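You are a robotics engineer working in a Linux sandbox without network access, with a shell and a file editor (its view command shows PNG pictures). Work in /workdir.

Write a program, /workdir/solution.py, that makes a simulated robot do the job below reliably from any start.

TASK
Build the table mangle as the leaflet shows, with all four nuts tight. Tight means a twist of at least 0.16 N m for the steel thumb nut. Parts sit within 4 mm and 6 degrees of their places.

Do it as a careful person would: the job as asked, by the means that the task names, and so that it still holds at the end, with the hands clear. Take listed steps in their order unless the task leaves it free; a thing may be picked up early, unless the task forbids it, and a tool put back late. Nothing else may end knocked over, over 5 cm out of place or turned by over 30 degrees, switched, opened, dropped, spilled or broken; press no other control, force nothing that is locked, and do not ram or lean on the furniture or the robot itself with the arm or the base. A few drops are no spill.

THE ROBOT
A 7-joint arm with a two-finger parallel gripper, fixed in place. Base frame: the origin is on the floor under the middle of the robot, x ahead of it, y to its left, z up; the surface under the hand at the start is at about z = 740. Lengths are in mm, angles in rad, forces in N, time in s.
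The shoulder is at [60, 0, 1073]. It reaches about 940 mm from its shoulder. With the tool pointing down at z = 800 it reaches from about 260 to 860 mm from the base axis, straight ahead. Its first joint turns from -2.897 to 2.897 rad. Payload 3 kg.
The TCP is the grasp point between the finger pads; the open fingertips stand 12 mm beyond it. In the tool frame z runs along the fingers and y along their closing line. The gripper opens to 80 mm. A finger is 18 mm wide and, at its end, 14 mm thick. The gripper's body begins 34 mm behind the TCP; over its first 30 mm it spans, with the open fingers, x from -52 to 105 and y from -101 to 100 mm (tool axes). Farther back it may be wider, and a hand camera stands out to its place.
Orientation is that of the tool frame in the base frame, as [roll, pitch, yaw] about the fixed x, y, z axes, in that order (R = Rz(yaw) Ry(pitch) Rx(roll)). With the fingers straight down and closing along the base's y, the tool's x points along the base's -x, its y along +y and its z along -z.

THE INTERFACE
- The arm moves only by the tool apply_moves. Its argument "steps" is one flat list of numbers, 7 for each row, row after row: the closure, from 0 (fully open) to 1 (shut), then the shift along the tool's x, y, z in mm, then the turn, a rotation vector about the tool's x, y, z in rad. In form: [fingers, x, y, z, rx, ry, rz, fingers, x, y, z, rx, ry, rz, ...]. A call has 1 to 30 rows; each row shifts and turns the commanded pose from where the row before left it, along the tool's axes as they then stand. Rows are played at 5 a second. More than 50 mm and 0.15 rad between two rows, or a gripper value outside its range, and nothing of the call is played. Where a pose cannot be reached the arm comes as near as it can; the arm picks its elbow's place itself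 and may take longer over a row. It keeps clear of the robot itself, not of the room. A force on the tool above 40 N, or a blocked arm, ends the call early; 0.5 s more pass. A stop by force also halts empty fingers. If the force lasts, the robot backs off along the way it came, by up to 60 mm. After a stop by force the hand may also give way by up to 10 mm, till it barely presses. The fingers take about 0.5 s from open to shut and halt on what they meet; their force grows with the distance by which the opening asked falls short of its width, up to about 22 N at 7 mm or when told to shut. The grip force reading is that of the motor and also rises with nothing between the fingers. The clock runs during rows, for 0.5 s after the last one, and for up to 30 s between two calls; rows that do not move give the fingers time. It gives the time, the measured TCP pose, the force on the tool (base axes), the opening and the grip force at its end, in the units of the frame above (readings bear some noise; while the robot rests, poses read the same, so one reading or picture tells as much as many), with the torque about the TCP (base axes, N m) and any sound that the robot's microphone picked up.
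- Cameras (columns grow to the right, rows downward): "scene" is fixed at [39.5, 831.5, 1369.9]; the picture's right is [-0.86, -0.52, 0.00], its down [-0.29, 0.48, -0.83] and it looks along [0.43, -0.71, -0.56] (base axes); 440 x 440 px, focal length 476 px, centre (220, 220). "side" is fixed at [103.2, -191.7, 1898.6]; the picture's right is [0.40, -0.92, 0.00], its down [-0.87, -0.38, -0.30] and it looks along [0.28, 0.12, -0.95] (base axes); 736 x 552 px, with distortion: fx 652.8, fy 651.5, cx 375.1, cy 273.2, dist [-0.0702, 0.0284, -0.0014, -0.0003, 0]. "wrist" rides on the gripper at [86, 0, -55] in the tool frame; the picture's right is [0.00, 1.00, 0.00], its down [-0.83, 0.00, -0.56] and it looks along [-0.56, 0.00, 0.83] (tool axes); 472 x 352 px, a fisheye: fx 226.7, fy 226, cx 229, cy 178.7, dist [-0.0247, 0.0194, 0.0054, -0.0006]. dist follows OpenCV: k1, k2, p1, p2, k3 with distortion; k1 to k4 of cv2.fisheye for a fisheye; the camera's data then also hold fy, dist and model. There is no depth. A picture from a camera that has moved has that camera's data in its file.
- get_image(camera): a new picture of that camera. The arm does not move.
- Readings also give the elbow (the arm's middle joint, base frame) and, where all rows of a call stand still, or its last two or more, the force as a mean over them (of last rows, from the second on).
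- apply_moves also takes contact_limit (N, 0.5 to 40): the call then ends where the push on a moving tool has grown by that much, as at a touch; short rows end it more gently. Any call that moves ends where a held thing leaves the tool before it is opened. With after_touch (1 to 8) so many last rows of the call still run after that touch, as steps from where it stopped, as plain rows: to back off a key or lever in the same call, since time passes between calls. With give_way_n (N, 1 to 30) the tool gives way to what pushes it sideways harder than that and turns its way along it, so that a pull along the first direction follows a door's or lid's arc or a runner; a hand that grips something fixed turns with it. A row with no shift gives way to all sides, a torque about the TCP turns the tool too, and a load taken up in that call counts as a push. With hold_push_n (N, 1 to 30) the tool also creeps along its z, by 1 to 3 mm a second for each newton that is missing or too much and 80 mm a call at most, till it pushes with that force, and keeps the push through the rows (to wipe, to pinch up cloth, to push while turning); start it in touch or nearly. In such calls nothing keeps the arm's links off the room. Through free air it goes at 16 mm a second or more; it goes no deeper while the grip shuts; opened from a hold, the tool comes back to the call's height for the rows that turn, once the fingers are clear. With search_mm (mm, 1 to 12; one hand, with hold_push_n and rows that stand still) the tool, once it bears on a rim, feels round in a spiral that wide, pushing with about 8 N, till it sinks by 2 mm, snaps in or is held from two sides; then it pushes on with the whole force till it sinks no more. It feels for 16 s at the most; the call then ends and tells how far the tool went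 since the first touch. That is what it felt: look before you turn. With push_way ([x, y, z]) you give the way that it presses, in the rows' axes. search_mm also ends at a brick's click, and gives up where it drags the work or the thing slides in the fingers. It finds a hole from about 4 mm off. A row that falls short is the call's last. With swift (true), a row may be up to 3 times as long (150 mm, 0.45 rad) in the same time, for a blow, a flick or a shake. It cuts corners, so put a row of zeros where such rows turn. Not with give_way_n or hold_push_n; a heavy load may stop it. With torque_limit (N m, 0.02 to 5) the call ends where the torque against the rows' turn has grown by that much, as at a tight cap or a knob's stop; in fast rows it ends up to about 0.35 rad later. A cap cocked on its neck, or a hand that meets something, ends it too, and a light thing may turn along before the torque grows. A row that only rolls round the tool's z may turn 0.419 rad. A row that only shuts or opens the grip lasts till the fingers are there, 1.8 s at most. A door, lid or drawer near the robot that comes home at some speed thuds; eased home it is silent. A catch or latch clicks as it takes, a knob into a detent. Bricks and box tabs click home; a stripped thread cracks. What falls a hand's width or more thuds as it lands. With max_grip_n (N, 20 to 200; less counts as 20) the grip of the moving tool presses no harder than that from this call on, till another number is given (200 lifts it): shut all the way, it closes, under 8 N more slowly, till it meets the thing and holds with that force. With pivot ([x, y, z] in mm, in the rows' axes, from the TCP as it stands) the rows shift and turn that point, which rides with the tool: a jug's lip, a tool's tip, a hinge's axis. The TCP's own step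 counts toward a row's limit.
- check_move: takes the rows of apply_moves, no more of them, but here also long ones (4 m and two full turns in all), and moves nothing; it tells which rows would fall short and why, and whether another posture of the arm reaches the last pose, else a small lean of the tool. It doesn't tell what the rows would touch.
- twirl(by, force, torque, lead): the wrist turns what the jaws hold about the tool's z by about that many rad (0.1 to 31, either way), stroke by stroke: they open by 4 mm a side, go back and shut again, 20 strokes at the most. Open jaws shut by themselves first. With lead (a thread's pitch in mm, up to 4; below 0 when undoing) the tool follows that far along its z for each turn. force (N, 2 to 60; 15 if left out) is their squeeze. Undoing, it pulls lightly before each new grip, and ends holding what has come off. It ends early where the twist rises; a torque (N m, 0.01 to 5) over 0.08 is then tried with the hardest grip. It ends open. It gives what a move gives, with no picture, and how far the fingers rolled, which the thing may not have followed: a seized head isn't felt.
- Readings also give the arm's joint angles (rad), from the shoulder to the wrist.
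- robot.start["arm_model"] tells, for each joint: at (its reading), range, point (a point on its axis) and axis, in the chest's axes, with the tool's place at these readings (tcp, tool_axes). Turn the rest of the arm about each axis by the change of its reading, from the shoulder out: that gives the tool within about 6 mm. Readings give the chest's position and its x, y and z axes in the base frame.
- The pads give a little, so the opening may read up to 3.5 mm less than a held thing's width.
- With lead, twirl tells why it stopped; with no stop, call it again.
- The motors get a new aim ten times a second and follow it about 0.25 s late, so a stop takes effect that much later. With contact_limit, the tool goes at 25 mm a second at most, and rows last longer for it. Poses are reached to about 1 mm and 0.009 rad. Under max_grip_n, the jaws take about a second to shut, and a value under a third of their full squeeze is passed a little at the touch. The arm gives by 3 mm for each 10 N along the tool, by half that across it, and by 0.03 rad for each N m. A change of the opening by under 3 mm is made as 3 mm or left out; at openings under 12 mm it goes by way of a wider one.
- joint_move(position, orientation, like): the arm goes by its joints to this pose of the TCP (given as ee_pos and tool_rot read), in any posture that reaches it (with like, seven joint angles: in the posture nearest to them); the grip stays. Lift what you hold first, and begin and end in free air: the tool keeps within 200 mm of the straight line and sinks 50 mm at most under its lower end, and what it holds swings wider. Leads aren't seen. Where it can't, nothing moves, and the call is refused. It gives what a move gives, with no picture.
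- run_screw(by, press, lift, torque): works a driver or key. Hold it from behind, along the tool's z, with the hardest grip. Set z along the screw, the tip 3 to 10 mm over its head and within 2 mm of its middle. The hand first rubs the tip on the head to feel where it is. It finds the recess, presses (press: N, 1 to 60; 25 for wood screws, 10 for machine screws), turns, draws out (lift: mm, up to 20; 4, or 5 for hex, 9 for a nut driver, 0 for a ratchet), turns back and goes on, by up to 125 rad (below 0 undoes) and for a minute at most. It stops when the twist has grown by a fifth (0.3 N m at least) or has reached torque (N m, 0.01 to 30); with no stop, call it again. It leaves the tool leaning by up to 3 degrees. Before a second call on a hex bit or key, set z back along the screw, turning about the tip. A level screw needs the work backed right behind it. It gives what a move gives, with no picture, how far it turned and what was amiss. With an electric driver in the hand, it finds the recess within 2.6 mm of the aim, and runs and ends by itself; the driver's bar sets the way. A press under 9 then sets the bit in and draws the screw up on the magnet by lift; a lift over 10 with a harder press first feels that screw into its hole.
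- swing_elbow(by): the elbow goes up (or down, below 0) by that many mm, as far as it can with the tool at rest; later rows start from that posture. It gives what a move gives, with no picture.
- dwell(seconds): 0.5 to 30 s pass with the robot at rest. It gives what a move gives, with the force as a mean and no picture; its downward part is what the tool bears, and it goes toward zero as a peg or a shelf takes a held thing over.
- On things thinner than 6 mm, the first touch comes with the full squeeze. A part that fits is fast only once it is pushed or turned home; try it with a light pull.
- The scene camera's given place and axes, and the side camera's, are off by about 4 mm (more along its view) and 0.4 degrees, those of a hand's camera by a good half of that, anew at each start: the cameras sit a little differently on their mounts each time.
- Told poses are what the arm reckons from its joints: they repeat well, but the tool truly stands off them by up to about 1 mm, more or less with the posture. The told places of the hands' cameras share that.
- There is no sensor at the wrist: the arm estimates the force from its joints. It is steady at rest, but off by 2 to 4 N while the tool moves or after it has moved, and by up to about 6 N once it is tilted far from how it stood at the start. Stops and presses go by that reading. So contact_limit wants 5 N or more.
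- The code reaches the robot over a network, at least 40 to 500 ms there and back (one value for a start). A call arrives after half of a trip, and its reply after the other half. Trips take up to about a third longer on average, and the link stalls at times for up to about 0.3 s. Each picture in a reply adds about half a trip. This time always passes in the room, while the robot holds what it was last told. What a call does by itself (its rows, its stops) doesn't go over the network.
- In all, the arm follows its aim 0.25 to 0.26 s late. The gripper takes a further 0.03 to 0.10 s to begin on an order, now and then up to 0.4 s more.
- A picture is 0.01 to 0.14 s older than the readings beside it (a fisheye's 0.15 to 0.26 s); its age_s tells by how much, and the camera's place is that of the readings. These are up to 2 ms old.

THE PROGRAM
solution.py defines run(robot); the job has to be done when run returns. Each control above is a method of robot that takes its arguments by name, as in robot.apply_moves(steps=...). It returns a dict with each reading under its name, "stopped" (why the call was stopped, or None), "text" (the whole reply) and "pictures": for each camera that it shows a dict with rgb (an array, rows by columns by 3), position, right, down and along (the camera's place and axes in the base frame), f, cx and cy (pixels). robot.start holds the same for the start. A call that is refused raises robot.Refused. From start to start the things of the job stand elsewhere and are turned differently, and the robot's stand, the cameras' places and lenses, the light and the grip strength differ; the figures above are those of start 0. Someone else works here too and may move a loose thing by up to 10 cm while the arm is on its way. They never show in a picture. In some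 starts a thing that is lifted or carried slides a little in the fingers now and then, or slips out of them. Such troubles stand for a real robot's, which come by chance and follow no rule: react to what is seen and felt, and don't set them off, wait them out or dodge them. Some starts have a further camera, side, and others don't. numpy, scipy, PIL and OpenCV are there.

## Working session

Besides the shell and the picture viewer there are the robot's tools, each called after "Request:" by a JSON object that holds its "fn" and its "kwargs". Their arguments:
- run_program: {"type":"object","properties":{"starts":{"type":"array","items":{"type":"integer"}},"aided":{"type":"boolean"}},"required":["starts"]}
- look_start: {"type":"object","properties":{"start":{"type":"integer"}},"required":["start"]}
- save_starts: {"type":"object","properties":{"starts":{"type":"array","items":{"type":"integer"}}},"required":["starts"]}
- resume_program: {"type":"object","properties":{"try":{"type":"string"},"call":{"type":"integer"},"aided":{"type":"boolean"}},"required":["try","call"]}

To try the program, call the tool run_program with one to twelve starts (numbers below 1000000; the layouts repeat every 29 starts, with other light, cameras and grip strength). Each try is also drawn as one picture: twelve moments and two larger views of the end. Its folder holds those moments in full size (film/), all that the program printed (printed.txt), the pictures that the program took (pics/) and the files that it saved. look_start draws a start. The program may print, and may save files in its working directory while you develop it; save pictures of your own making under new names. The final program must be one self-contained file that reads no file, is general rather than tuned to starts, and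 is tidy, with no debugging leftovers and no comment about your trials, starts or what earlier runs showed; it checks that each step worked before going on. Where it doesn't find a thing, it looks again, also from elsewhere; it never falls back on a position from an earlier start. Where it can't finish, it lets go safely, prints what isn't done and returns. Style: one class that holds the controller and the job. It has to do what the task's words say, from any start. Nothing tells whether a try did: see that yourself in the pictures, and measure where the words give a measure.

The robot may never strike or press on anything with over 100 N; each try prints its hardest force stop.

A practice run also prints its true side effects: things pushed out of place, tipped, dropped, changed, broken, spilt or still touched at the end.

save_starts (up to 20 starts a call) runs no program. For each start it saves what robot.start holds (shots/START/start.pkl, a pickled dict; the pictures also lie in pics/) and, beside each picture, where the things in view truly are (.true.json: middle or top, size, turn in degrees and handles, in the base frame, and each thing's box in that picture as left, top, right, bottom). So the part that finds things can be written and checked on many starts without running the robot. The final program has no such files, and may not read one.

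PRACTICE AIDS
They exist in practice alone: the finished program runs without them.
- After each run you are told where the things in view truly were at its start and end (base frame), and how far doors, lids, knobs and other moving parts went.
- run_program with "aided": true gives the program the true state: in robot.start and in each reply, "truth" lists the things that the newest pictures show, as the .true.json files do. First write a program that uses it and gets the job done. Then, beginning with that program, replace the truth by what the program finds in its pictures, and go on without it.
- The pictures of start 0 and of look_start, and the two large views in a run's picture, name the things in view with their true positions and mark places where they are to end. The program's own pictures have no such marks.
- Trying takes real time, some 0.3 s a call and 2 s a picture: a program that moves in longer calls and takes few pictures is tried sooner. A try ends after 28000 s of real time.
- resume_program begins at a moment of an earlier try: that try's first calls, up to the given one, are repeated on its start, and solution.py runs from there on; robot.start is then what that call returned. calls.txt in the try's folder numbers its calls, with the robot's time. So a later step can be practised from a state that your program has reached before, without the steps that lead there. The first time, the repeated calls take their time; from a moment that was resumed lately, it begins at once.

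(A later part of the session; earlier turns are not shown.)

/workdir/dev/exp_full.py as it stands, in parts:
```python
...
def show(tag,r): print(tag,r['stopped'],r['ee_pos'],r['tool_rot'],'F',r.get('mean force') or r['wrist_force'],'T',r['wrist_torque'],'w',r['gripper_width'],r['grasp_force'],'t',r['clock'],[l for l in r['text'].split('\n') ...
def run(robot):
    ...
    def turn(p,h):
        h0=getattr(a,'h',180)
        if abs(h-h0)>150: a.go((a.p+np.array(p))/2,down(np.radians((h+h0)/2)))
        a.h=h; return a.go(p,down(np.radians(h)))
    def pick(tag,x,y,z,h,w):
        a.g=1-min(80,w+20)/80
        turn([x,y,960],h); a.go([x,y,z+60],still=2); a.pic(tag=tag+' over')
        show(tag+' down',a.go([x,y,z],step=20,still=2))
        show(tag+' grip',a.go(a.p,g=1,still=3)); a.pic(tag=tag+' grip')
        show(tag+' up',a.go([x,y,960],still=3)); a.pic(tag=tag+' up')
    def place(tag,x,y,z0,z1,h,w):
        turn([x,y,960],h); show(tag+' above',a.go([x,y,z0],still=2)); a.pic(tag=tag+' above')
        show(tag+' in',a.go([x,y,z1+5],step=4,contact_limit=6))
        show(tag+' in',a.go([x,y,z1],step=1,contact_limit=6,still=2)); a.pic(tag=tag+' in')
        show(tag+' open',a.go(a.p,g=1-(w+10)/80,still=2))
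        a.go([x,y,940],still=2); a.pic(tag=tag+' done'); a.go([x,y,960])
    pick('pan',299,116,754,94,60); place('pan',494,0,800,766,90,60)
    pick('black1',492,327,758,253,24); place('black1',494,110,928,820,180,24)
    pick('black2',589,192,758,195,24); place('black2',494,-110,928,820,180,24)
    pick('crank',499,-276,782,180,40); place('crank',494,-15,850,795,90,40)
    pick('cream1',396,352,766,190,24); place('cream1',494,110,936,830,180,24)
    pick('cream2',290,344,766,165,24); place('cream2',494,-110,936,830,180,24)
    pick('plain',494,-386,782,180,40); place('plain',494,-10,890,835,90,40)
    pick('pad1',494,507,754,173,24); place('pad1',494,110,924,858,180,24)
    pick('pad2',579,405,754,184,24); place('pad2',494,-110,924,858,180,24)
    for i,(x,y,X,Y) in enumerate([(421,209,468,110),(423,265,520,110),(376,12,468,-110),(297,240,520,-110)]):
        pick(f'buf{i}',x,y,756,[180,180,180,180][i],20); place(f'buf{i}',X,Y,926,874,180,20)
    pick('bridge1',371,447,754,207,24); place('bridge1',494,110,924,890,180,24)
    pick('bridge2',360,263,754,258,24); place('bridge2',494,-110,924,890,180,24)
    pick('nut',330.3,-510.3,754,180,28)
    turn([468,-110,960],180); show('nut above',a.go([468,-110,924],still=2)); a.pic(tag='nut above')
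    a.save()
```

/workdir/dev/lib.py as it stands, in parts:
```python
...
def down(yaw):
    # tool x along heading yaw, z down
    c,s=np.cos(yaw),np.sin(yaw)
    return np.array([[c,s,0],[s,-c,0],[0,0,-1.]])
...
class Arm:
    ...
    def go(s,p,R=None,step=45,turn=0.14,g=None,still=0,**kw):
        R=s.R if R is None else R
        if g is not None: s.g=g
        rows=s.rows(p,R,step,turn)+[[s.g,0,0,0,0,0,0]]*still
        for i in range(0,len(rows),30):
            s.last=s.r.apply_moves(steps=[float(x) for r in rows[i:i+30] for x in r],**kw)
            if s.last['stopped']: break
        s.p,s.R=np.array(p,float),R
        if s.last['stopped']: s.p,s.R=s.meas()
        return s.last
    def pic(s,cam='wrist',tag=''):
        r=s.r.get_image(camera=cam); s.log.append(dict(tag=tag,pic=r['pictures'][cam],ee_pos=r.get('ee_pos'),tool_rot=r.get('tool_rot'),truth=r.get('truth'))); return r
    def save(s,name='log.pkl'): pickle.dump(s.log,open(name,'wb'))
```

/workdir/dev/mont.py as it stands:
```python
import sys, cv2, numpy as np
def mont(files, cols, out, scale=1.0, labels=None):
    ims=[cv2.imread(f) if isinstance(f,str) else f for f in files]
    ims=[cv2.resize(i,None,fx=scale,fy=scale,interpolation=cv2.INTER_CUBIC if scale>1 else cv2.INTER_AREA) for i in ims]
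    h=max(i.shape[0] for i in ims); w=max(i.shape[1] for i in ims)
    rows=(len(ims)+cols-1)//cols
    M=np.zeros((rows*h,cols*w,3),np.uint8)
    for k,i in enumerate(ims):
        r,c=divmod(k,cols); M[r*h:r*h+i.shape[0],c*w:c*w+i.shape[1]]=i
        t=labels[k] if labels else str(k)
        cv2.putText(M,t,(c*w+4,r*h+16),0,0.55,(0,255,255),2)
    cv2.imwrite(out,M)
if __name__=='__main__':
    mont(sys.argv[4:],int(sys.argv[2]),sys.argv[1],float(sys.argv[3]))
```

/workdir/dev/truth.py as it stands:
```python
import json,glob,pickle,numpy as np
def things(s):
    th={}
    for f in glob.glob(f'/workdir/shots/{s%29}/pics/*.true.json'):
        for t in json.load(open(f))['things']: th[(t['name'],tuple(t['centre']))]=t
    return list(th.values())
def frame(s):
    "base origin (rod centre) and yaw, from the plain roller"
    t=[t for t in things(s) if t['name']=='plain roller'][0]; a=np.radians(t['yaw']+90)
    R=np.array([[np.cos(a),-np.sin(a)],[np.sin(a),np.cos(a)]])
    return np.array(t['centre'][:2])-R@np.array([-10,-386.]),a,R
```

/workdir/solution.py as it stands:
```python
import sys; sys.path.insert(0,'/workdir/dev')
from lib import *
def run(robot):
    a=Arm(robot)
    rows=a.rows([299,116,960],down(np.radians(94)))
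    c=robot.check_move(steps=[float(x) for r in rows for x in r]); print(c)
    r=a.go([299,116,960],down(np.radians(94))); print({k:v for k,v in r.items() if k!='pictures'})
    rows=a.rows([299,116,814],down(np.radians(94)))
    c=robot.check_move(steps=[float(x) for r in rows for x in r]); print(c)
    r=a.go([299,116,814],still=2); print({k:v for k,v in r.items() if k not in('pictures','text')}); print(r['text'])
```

View /workdir/view/a.png

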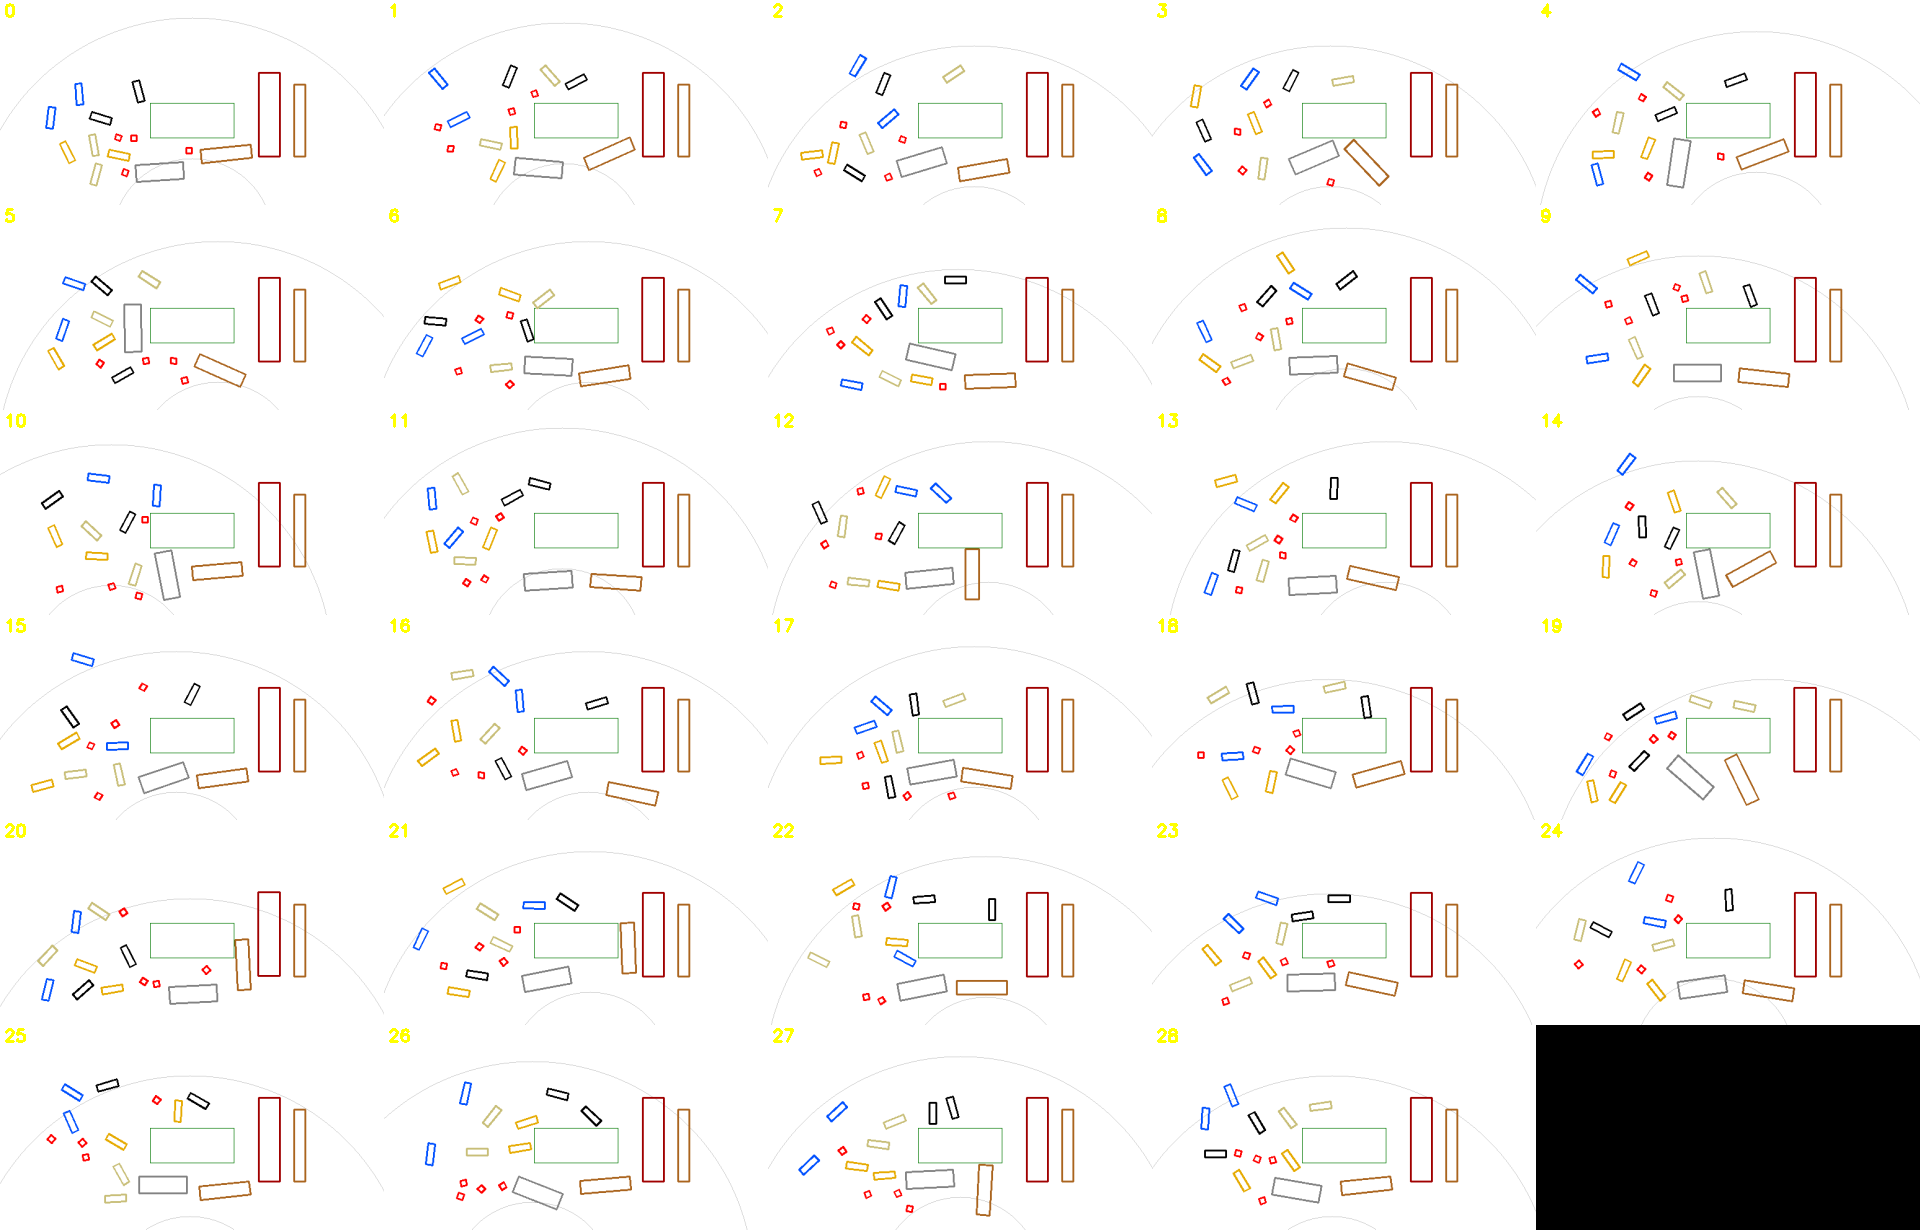

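```bash
cd /workdir
python3 - <<'E'
s=open('/workdir/dev/lib.py').read()
s=s.replace("            if s.last['stopped']: break","            short=[v for k,v in s.last.items() if k.startswith('out of reach')]\n            if short: print('SHORT',short); s.last['stopped']='short'\n            if s.last['stopped']: break")
open('/workdir/dev/lib.py','w').write(s)
s=open('/workdir/dev/exp_full.py').read()
s=s.replace("""    pick('pan',299,116,754,94,60);""","""    turn([370,190,960],140); a.go([350,170,810]); turn([320,140,800],94); a.pic(tag='pan over'); show('pan',a.go([299,116,780])); show('pan',a.go([299,116,754],still=2)); show('pan grip',a.go(a.p,g=1,still=3)); a.pic(tag='pan grip')
    a.go([299,116,775]); show('pan up',a.go([340,125,815],still=3)); a.go([350,125,960])
   """)
s=s.replace("    pick('pad1'","    pick('pad1'").replace("[180,180,180,180][i]","[200,200,180,200][i]").replace("\n    place('pan'","\n    place('pan'")
open('/workdir/solution.py','w').write(s)
E
python3 -m py_compile solution.py
```

```text
(no output)
```

Request:
{"fn": "run_program", "kwargs": {"starts": [0], "aided": true}}

```text
start 0: the program ran to its end; ended at 472 s after 286 calls; force stops 3, the hardest at 42 N; side effects: hk mangle nut is still touched; picture: runs/008_start0/film.png
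truly, at the start (base frame, mm): black bearing middle [589.0, 192.0, 752.0], turned -75.0 degrees; black bearing middle [492.0, 327.0, 752.0], turned -17.0 degrees; cream bearing middle [396.0, 352.0, 760.0], turned 100.0 degrees; cream bearing middle [290.0, 344.0, 760.0], turned 75.0 degrees; pressure pad middle [494.0, 507.0, 747.0], turned -97.0 degrees; pressure pad middle [579.0, 405.0, 747.0], turned -86.0 degrees; brass bridge middle [371.0, 447.0, 745.0], turned 117.0 degrees; brass bridge middle [360.0, 263.0, 745.0], turned -12.0 degrees; red buffer middle [421.0, 209.0, 749.0], turned 2.0 degrees; red buffer middle [423.0, 265.0, 749.0], turned -19.0 degrees; red buffer middle [376.0, 12.0, 749.0], turned 0.0 degrees; red buffer middle [297.0, 240.0, 749.0], turned -108.0 degrees; crank roller middle [506.0, -276.0, 784.0], turned -90.0 degrees; plain roller middle [484.0, -386.0, 784.0], turned -90.0 degrees; drip pan middle [299.0, 116.0, 749.0], turned -86.0 degrees; feed board middle [365.0, -122.0, 747.0], turned -84.0 degrees
truly, at the end (base frame, mm): black bearing middle [494.0, -110.0, 792.0], turned -90.0 degrees; black bearing middle [494.0, 110.0, 792.0], turned -90.0 degrees; cream bearing middle [494.0, 111.0, 825.0], turned 90.0 degrees; cream bearing middle [495.0, -110.0, 825.0], turned 90.0 degrees; pressure pad middle [495.0, 110.0, 852.0], turned -89.0 degrees; pressure pad middle [494.0, -110.0, 852.0], turned -90.0 degrees; brass bridge middle [494.0, 110.0, 879.0], turned 89.0 degrees; brass bridge middle [493.0, -110.0, 882.0], turned -90.0 degrees; red buffer middle [421.0, 209.0, 749.0], turned 2.0 degrees; red buffer middle [520.0, 110.0, 868.0], turned -37.0 degrees; red buffer middle [468.0, -110.0, 868.0], turned 0.0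 degrees; red buffer middle [520.0, -110.0, 868.0], turned -125.0 degrees; crank roller middle [495.0, -22.0, 798.0], turned 180.0 degrees; plain roller middle [494.0, 1.0, 838.0], turned -180.0 degrees; drip pan middle [494.0, 1.0, 761.0], turned -91.0 degrees; feed board middle [365.0, -122.0, 747.0], turned -84.0 degrees
w 23.7 22.1 t 410.7 []
bridge1 above None [494.2, 109.5, 924.0] [3.138, -0.002, 3.134] F [0.85, 0.0, -2.46] T [-0.03, 0.26, 0.18] w 23.7 22.3 t 415.2 []
bridge1 in stopped in row 8: the force on the tool changed by as much as was asked; the commanded pose now lies on the row's line, as far along as the tool got [494.6, 110.2, 900.8] [3.138, 0.0, 3.136] F [-0.7, 0.2, -5.3] T [0.12, 0.13, -0.01] w 23.7 22.4 t 418.3 []
bridge1 in stopped in row 12: the force on the tool changed by as much as was asked; the commanded pose now lies on the row's line, as far along as the tool got [494.8, 110.1, 891.6] [3.138, 0.0, 3.135] F [-1.9, -0.3, -1.2] T [0.06, -0.23, 0.12] w 23.7 22.0 t 421.6 []
bridge1 open None [494.8, 110.1, 891.6] [3.138, 0.0, 3.136] F [-2.03, -0.23, -1.65] T [0.09, -0.19, 0.12] w 33.6 0.0 t 423.8 []
bridge2 down None [360.3, 263.6, 754.0] [-3.14, 0.002, -1.779] F [-0.34, -0.25, -0.37] T [0.03, 0.02, 0.12] w 43.8 0.0 t 434.5 []
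bridge2 grip None [360.3, 263.6, 754.0] [-3.14, 0.002, -1.779] F [-0.37, -0.19, 0.03] T [-0.01, 0.17, 0.17] w 23.7 22.0 t 436.3 []
bridge2 up None [359.8, 262.4, 959.9] [-3.14, 0.002, -1.779] F [-1.28, 0.06, -2.82] T [-0.01, 0.07, 0.21] w 23.7 22.2 t 439.4 []
bridge2 above None [493.4, -110.3, 923.5] [3.14, 0.002, -3.14] F [0.77, -0.66, -3.3] T [0.12, 0.31, 0.17] w 23.7 22.1 t 444.3 []
bridge2 in stopped in row 8: the force on the tool changed by as much as was asked; the commanded pose now lies on the row's line, as far along as the tool got [493.6, -110.5, 900.4] [3.138, 0.002, -3.14] F [-0.3, 0.0, -2.2] T [0.05, 0.07, 0.15] w 23.7 22.5 t 447.4 []
bridge2 in stopped in row 2: the force on the tool changed by as much as was asked; the commanded pose now lies on the row's line, as far along as the tool got [493.8, -110.1, 899.5] [3.138, 0.002, -3.138] F [0.3, 0.2, -2.7] T [0.18, -0.03, 0.23] w 23.7 22.2 t 448.7 []
bridge2 open None [493.8, -110.2, 899.5] [3.138, 0.002, -3.14] F [-0.56, -0.03, -1.47] T [0.17, -0.02, 0.22] w 33.6 0.0 t 450.9 []
nut down None [329.1, -509.9, 754.9] [-3.136, 0.0, 3.14] F [-1.08, 0.21, -0.66] T [0.04, 0.14, 0.11] w 47.7 0.1 t 461.6 []
nut grip None [329.1, -509.9, 755.1] [-3.136, 0.0, 3.14] F [-0.97, 0.01, -0.43] T [0.05, 0.15, 0.11] w 25.3 22.4 t 463.5 []
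nut up None [329.4, -509.8, 961.3] [-3.136, 0.0, 3.14] F [-0.89, 1.83, -2.75] T [-0.13, -0.05, 0.05] w 25.3 22.2 t 466.5 []
nut above None [468.0, -110.1, 924.5] [-3.136, 0.0, 3.14] F [0.22, 0.12, -1.8] T [0.17, 0.05, 0.15] w 25.3 21.8 t 471.5 []
```

```bash
cd /workdir; sed -e 's/the force on the tool changed by as much as was asked.*tool got/TOUCH/; s/the force on the tool passed its limit at/FORCE/; s/(the readings.*measured one//' runs/008_start0/printed.txt | grep -v -E ' (above|open) None' | sed -E 's/ T \[[^]]*\]//; s/ \[\]$//; s/None //' | cut -c1-150 | head -90; tail -3 runs/008_start0/calls.txt
```

```text
pan [299.1, 115.3, 780.0] [3.138, -0.002, 1.643] F [-1.4, 0.0, -2.0] w 80.0 0.1 t 7.9
pan [299.0, 115.3, 754.0] [-3.14, 0.0, 1.642] F [-1.98, -0.05, -2.14] w 80.0 0.0 t 9.6
pan grip [298.8, 115.4, 754.0] [-3.14, 0.002, 1.644] F [-1.67, 0.16, -1.61] w 59.8 22.2 t 11.5
pan up [339.9, 124.1, 815.5] [-3.14, -0.001, 1.639] F [0.05, -0.88, -2.44] w 59.8 21.6 t 15.4
pan in [494.0, -0.6, 771.1] [3.14, -0.002, 1.569] F [-0.2, 1.2, -1.6] w 59.8 22.1 t 24.3
pan in [494.0, -0.3, 766.3] [3.14, 0.0, 1.569] F [-1.01, 1.2, -0.99] w 59.8 21.2 t 26.6
black1 down [492.0, 326.5, 758.1] [3.138, 0.002, -1.867] F [-0.51, 0.47, -1.67] w 43.8 0.2 t 43.3
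black1 grip [492.0, 326.4, 758.2] [3.138, 0.002, -1.867] F [-0.56, 0.51, -1.48] w 23.7 22.5 t 45.2
black1 up [491.7, 326.7, 959.9] [3.138, 0.002, -1.867] F [-0.95, 1.95, -2.89] w 23.7 21.5 t 48.2
black1 in [494.2, 110.0, 823.9] [3.141, -0.002, 3.14] F [-2.3, 0.4, 0.7] w 23.7 22.0 t 59.7
black1 in [494.0, 109.7, 818.8] [3.141, -0.002, 3.138] F [-1.8, 0.86, -0.04] w 23.7 22.0 t 61.9
black2 down [588.6, 191.8, 756.7] [3.138, -0.002, -2.881] F [-0.74, -0.01, -1.43] w 43.8 0.1 t 73.8
black2 grip [588.6, 191.8, 756.7] [3.138, -0.002, -2.881] F [-0.87, -0.16, -1.43] w 23.7 22.2 t 75.7
black2 up [589.0, 191.6, 958.8] [3.138, -0.002, -2.881] F [-0.57, 0.8, -4.31] w 23.7 21.3 t 78.9
black2 in [494.1, -109.6, 823.3] [-3.14, 0.0, 3.138] F [-2.1, 1.3, -2.0] w 23.7 21.9 t 91.5
black2 in [493.9, -109.8, 818.3] [-3.14, 0.0, 3.138] F [-0.9, 1.8, -2.46] w 23.7 22.2 t 93.8
crank down [499.3, -276.2, 780.3] [-3.14, 0.0, 3.138] F [-0.22, -0.56, -2.08] w 59.8 0.0 t 105.5
crank grip [499.3, -275.9, 780.4] [-3.14, 0.001, 3.138] F [-0.22, -0.7, -1.59] w 39.0 22.3 t 107.4
crank up [498.8, -276.6, 958.6] [-3.14, -0.002, 3.138] F [-0.75, 0.02, -5.87] w 39.0 22.0 t 110.2
crank in [494.4, -15.8, 799.0] [3.14, 0.0, 1.567] F [0.0, 0.7, -6.5] w 39.0 22.4 t 120.0
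crank in stopped in row 7: TOUCH [494.7, -15.4, 794.8] [3.14, 0.004, 1.567] F [-0.59, 0.4, -0.83] w 39.0 21.6 t 122.2
cream1 down [395.7, 352.4, 766.4] [-3.14, 0.003, -2.969] F [-0.37, 0.97, -1.08] w 44.2 0.2 t 136.0
cream1 grip [395.6, 352.5, 766.4] [-3.14, 0.002, -2.969] F [-0.59, 0.88, -0.94] w 23.7 21.8 t 137.9
cream1 up [395.3, 352.1, 959.9] [-3.14, 0.003, -2.969] F [-0.86, 0.04, -2.69] w 23.7 22.6 t 140.9
cream1 in [493.8, 110.1, 834.9] [3.14, -0.002, 3.14] F [-0.5, 1.4, -0.7] w 23.7 22.1 t 151.8
cream1 in [493.8, 110.6, 830.6] [3.14, 0.0, 3.14] F [-0.08, 1.25, 1.73] w 23.7 22.0 t 154.1
cream2 down [289.8, 343.9, 765.9] [-3.14, 0.0, 2.882] F [-0.18, -0.33, -0.38] w 43.8 0.1 t 166.2
cream2 grip [289.9, 343.9, 765.9] [-3.14, 0.0, 2.882] F [-0.24, -0.71, 0.1] w 23.7 21.5 t 168.1
cream2 up [289.6, 344.0, 959.5] [-3.14, 0.0, 2.882] F [0.4, 0.6, -2.19] w 23.7 21.9 t 171.1
cream2 in stopped in row 25: TOUCH [494.3, -109.7, 847.4] [3.14, -0.002, -3.141] F [0.3, 1.8, -1.4] w 23.7 22.2 t 182.9
cream2 in stopped in row 4: TOUCH [494.5, -109.7, 847.4] [3.14, -0.002, 3.14] F [-0.4, 1.7, -1.2] w 23.7 22.2 t 184.5
plain down [494.3, -386.1, 781.8] [-3.141, 0.003, -3.14] F [-0.67, 0.03, -1.04] w 59.8 0.1 t 196.7
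plain grip [494.2, -386.0, 781.9] [-3.141, 0.003, -3.14] F [-1.07, -0.09, -0.56] w 39.0 22.5 t 198.6
plain up [493.1, -386.1, 959.6] [-3.141, 0.003, -3.14] F [-0.66, -1.05, -4.0] w 39.0 22.6 t 201.5
plain in [493.6, -9.8, 840.4] [3.14, 0.002, 1.574] F [0.2, -0.6, -4.2] w 39.0 21.5 t 210.9
plain in [493.5, -10.0, 836.4] [3.14, 0.003, 1.576] F [-0.86, -0.31, -2.48] w 39.0 22.1 t 213.2
pad1 down [492.4, 507.0, 754.1] [-3.14, 0.004, 3.021] F [-0.82, 0.1, -1.4] w 44.2 0.0 t 226.7
pad1 grip [492.4, 507.0, 754.0] [-3.14, 0.004, 3.021] F [-1.26, -0.2, -1.48] w 23.4 21.6 t 228.6
pad1 up [491.7, 507.4, 959.9] [-3.14, 0.004, 3.021] F [-0.29, 0.48, -1.8] w 23.4 22.2 t 231.6
pad1 in stopped in row 4: TOUCH [493.6, 111.0, 917.7] [-3.14, 0.002, -3.138] F [-2.5, 0.2, -1.4] w 23.4 21.8 t 239.2
pad1 in stopped in row 21: TOUCH [493.5, 110.9, 900.1] [-3.14, 0.002, -3.138] F [-1.0, 0.0, -1.3] w 23.4 21.9 t 244.4
pad2 down [579.3, 403.8, 753.6] [3.14, 0.002, -3.072] F [-0.37, 0.47, -2.2] w 44.5 0.2 t 257.2
pad2 grip [579.3, 403.8, 753.8] [3.14, 0.002, -3.072] F [-0.23, 0.29, -1.9] w 23.4 21.9 t 259.1
pad2 up [579.4, 404.0, 959.6] [3.14, 0.002, -3.072] F [-1.14, 0.11, -1.38] w 23.4 21.8 t 262.1
pad2 in stopped in row 16: TOUCH [494.0, -110.5, 870.0] [3.138, -0.002, 3.14] F [0.6, 0.8, 0.1] w 23.4 21.9 t 273.7
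pad2 in stopped in row 4: TOUCH [494.0, -110.5, 870.0] [3.138, -0.002, 3.14] F [0.5, 0.1, -0.2] w 23.4 22.3 t 275.3
buf0 down stopped in row 3: FORCE 42 N  [424.1, 209.2, 817.8] [-3.094, 0.025, -2.807] F [-1.5, 0.2, -1.7] w 40.3 0.2 t 287.6
buf0 grip [423.9, 209.3, 817.8] [-3.1, 0.023, -2.806] F [-0.99, -0.23, -1.83] w 0.0 15.9 t 289.4
buf0 up [421.8, 207.7, 959.8] [-3.1, 0.023, -2.808] F [-0.6, -0.5, -1.05] w 0.0 15.6 t 292.2
buf0 in stopped in row 4: FORCE 40 N  [468.4, 110.3, 917.2] [3.136, -0.004, -3.142] F [0.9, -0.6, -1.3] w 0.0 0.0 t 298.0
buf0 in stopped in row 3: TOUCH [468.5, 110.5, 917.1] [3.136, -0.004, -3.142] F [0.7, -0.5, -1.3] w 0.0 0.0 t 299.6
buf1 down [422.8, 264.3, 755.8] [-3.138, 0.0, -2.793] F [-1.18, 0.12, -0.33] w 40.0 0.1 t 311.1
buf1 grip [422.7, 264.3, 755.9] [-3.138, 0.0, -2.793] F [-1.14, -0.21, 0.12] w 16.3 22.5 t 312.9
buf1 up [422.7, 264.3, 959.6] [-3.138, 0.0, -2.793] F [-0.26, 0.52, -2.57] w 16.3 22.2 t 316.0
buf1 in [520.2, 110.3, 879.1] [-3.138, 0.002, -3.138] F [-0.4, 1.7, 0.1] w 19.2 22.3 t 324.6
buf1 in [519.9, 109.4, 874.5] [-3.138, 0.002, -3.138] F [0.6, 2.06, -0.11] w 19.2 22.0 t 327.6
buf2 down [375.8, 11.2, 756.7] [-3.138, 0.002, -3.138] F [-0.94, 0.01, -0.74] w 40.3 0.1 t 339.4
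buf2 grip [375.8, 11.2, 756.8] [-3.138, 0.002, -3.138] F [-1.41, 0.01, -0.74] w 16.3 22.2 t 341.3
buf2 up [376.1, 11.3, 960.2] [3.141, -0.002, -3.14] F [-1.05, 0.24, -2.61] w 16.3 22.5 t 345.1
buf2 in stopped in row 3: TOUCH [468.3, -110.3, 920.4] [3.141, -0.002, -3.14] F [-1.7, 2.1, 0.2] w 16.3 21.7 t 350.8
buf2 in stopped in row 17: TOUCH [468.0, -110.4, 875.5] [3.141, -0.002, -3.14] F [0.4, 0.9, -0.2] w 19.5 22.6 t 361.9
buf3 down [298.1, 239.5, 755.1] [-3.14, 0.002, -2.794] F [-0.43, 0.5, -1.73] w 40.6 0.1 t 374.9
buf3 grip [298.1, 239.6, 755.1] [-3.14, 0.002, -2.794] F [-0.26, 0.13, -1.36] w 16.0 21.7 t 376.8
buf3 up [297.8, 239.6, 959.4] [-3.14, 0.002, -2.794] F [-0.77, -0.7, -1.05] w 16.0 21.9 t 379.9
buf3 in stopped in row 4: TOUCH [520.1, -110.2, 918.1] [-3.137, 0.0, -3.14] F [-0.5, 1.9, 0.2] w 16.0 21.9 t 387.3
buf3 in stopped in row 22: TOUCH [520.4, -110.4, 900.1] [-3.137, 0.0, -3.14] F [-1.2, 0.3, 0.2] w 19.2 21.5 t 392.4
bridge1 down [372.2, 447.6, 755.1] [3.14, 0.002, -2.672] F [-1.78, -0.64, -1.15] w 44.2 0.1 t 405.8
bridge1 grip [372.2, 447.5, 755.0] [3.14, 0.002, -2.672] F [-2.04, -0.86, -0.81] w 23.7 22.2 t 407.7
bridge1 up [371.9, 446.8, 960.6] [3.14, 0.002, -2.672] F [-1.49, -0.74, -2.71] w 23.7 22.1 t 410.7
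bridge1 in stopped in row 8: TOUCH [494.6, 110.2, 900.8] [3.138, 0.0, 3.136] F [-0.7, 0.2, -5.3] w 23.7 22.4 t 418.3
bridge1 in stopped in row 12: TOUCH [494.8, 110.1, 891.6] [3.138, 0.0, 3.135] F [-1.9, -0.3, -1.2] w 23.7 22.0 t 421.6
bridge2 down [360.3, 263.6, 754.0] [-3.14, 0.002, -1.779] F [-0.34, -0.25, -0.37] w 43.8 0.0 t 434.5
bridge2 grip [360.3, 263.6, 754.0] [-3.14, 0.002, -1.779] F [-0.37, -0.19, 0.03] w 23.7 22.0 t 436.3
bridge2 up [359.8, 262.4, 959.9] [-3.14, 0.002, -1.779] F [-1.28, 0.06, -2.82] w 23.7 22.2 t 439.4
bridge2 in stopped in row 8: TOUCH [493.6, -110.5, 900.4] [3.138, 0.002, -3.14] F [-0.3, 0.0, -2.2] w 23.7 22.5 t 447.4
bridge2 in stopped in row 2: TOUCH [493.8, -110.1, 899.5] [3.138, 0.002, -3.138] F [0.3, 0.2, -2.7] w 23.7 22.2 t 448.7
nut down [329.1, -509.9, 754.9] [-3.136, 0.0, 3.14] F [-1.08, 0.21, -0.66] w 47.7 0.1 t 461.6
nut grip [329.1, -509.9, 755.1] [-3.136, 0.0, 3.14] F [-0.97, 0.01, -0.43] w 25.3 22.4 t 463.5
nut up [329.4, -509.8, 961.3] [-3.136, 0.0, 3.14] F [-0.89, 1.83, -2.75] w 25.3 22.2 t 466.5
284 470.1 s apply_moves
285 471.5 s apply_moves
286 471.9 s get_image
```

```bash
cd /workdir
cat > solution.py <<'E'
import sys; sys.path.insert(0,'/workdir/dev')
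from lib import *
def show(tag,r): print(tag,[l for l in r['text'].split('\n') if not l.startswith(('chest','elbow','joint'))])
def run(robot):
    r=robot.dwell(seconds=0.5); robot.start.update({k:r[k] for k in ('ee_pos','tool_rot','gripper_width')})
    a=Arm(robot); a.g=1; a.p=np.array([468,-110,924.]); a.R=down(np.pi)
    show('in',a.go([468,-110,919],step=2,still=2)); a.pic(tag='a')
    show('in',a.go([468,-110,905],step=0.7,contact_limit=6,still=2)); a.pic(tag='b')
    for i in range(4):
        r=robot.twirl(by=25,force=15,torque=0.25,lead=1.25); show('twirl',r); a.pic(tag='t%d'%i)
    a.save()
E
```

```text
(no output)
```

Request:
{"fn": "resume_program", "kwargs": {"try": "runs/008_start0", "call": 285, "aided": true}}

```text
start 0: the program ran to its end; ended at 646 s after 13 calls; force stops 3, the hardest at 42 N; side effects: none; picture: runs/009_start0/film.png
truly, at the start (base frame, mm): black bearing middle [589.0, 192.0, 752.0], turned -75.0 degrees; black bearing middle [492.0, 327.0, 752.0], turned -17.0 degrees; cream bearing middle [396.0, 352.0, 760.0], turned 100.0 degrees; cream bearing middle [290.0, 344.0, 760.0], turned 75.0 degrees; pressure pad middle [494.0, 507.0, 747.0], turned -97.0 degrees; pressure pad middle [579.0, 405.0, 747.0], turned -86.0 degrees; brass bridge middle [371.0, 447.0, 745.0], turned 117.0 degrees; brass bridge middle [360.0, 263.0, 745.0], turned -12.0 degrees; red buffer middle [421.0, 209.0, 749.0], turned 2.0 degrees; red buffer middle [423.0, 265.0, 749.0], turned -19.0 degrees; red buffer middle [376.0, 12.0, 749.0], turned 0.0 degrees; red buffer middle [297.0, 240.0, 749.0], turned -108.0 degrees; crank roller middle [506.0, -276.0, 784.0], turned -90.0 degrees; plain roller middle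 [484.0, -386.0, 784.0], turned -90.0 degrees; drip pan middle [299.0, 116.0, 749.0], turned -86.0 degrees; feed board middle [365.0, -122.0, 747.0], turned -84.0 degrees
truly, at the end (base frame, mm): black bearing middle [494.0, -110.0, 792.0], turned -90.0 degrees; black bearing middle [494.0, 110.0, 792.0], turned -90.0 degrees; cream bearing middle [494.0, 111.0, 825.0], turned 90.0 degrees; cream bearing middle [495.0, -110.0, 825.0], turned 90.0 degrees; pressure pad middle [495.0, 110.0, 852.0], turned -89.0 degrees; pressure pad middle [494.0, -110.0, 852.0], turned -90.0 degrees; brass bridge middle [494.0, 110.0, 879.0], turned 89.0 degrees; brass bridge middle [493.0, -110.0, 882.0], turned -90.0 degrees; red buffer middle [421.0, 209.0, 749.0], turned 2.0 degrees; red buffer middle [520.0, 110.0, 868.0], turned -37.0 degrees; red buffer middle [468.0, -110.0, 868.0], turned 0.0 degrees; red buffer middle [520.0, -110.0, 868.0], turned -125.0 degrees; crank roller middle [495.0, -22.0, 798.0], turned 180.0 degrees; plain roller middle [494.0, 1.0, 838.0], turned -180.0 degrees; drip pan middle [494.0, 1.0, 761.0], turned -91.0 degrees; feed board middle [365.0, -122.0, 747.0], turned -84.0 degrees
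in ['clock: 474.8', 'ee_pos: [468.2, -110.2, 918.7]', 'tool_rot: [-3.137, 0.0, 3.14]', 'wrist_force: [-0.9, 0.6, -1.7]', 'mean force: [-0.82, 0.54, -1.63]', 'wrist_torque: [0.05, -0.06, 0.12]', 'gripper_width: 25.3', 'grasp_force: 22.2', 'stops so far: 3, the hardest at 42 N']
in ['clock: 478.9', 'ee_pos: [468.0, -110.0, 910.5]', 'tool_rot: [-3.137, 0.0, 3.14]', 'wrist_force: [-0.1, -1.0, -1.6]', 'wrist_torque: [0.01, 0.2, 0.27]', 'gripper_width: 25.3', 'grasp_force: 21.5', 'stops so far: 3, the hardest at 42 N', "stopped in row 14: the force on the tool changed by as much as was asked; the commanded pose now lies on the row's line, as far along as the tool got"]
twirl ['clock: 548.8', 'ee_pos: [468.1, -109.4, 906.8]', 'tool_rot: [-3.13, 0.0, 1.216]', 'wrist_force: [-1.3, 0.0, -0.5]', 'mean force: [-1.26, -0.06, -0.56]', 'wrist_torque: [0.15, -0.11, 0.19]', 'gripper_width: 40.0', 'grasp_force: 0.0', 'stops so far: 3, the hardest at 42 N', 'fingers rolled: 20.769', 'strokes: 8']
twirl ['clock: 622.2', 'ee_pos: [468.2, -109.6, 904.4]', 'tool_rot: [3.128, -0.005, -1.997]', 'wrist_force: [-1.4, 0.8, -2.0]', 'mean force: [-1.5, 0.83, -1.92]', 'wrist_torque: [-0.05, 0.01, 0.0]', 'gripper_width: 39.7', 'grasp_force: 0.0', 'stops so far: 3, the hardest at 42 N', 'fingers rolled: 16.65', 'strokes: 8', 'stopped: the twist at the wrist rose to the torque asked for']
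twirl ['clock: 633.4', 'ee_pos: [468.2, -109.6, 904.4]', 'tool_rot: [3.135, -0.005, -2.068]', 'wrist_force: [-1.9, 0.5, -1.4]', 'mean force: [-1.9, 0.46, -1.44]', 'wrist_torque: [0.0, 0.03, 0.24]', 'gripper_width: 37.8', 'grasp_force: 0.1', 'stops so far: 3, the hardest at 42 N', 'fingers rolled: 0.035', 'strokes: 2', 'stopped: the twist at the wrist rose to the torque asked for']
twirl ['clock: 645.1', 'ee_pos: [468.4, -109.1, 904.4]', 'tool_rot: [3.138, -0.007, -2.101]', 'wrist_force: [-1.3, -0.9, -1.6]', 'mean force: [-1.25, -0.92, -1.63]', 'wrist_torque: [0.25, -0.13, 0.04]', 'gripper_width: 37.8', 'grasp_force: 0.0', 'stops so far: 3, the hardest at 42 N', 'fingers rolled: 0.035', 'strokes: 2', 'stopped: the twist at the wrist rose to the torque asked for']
```

```bash
cd /workdir; python3 - <<'E'
import sys; sys.path.insert(0,'/workdir/dev')
from lib import *
from mont import mont
L=pickle.load(open('runs/009_start0/log.pkl','rb'))[:4]
M=pickle.load(open('runs/008_start0/log.pkl','rb'))
want=['pan above','pan done','crank above','crank done','cream1 above','plain above','pad1 above','buf1 above','buf1 done','bridge2 above','bridge2 done','nut above']
L=[l for l in M if l['tag'] in want]+L
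mont([l['pic']['rgb'][...,::-1].copy() for l in L],4,'view/a.png',1,[l['tag'] for l in L])
E
```

```text
(no output)
```

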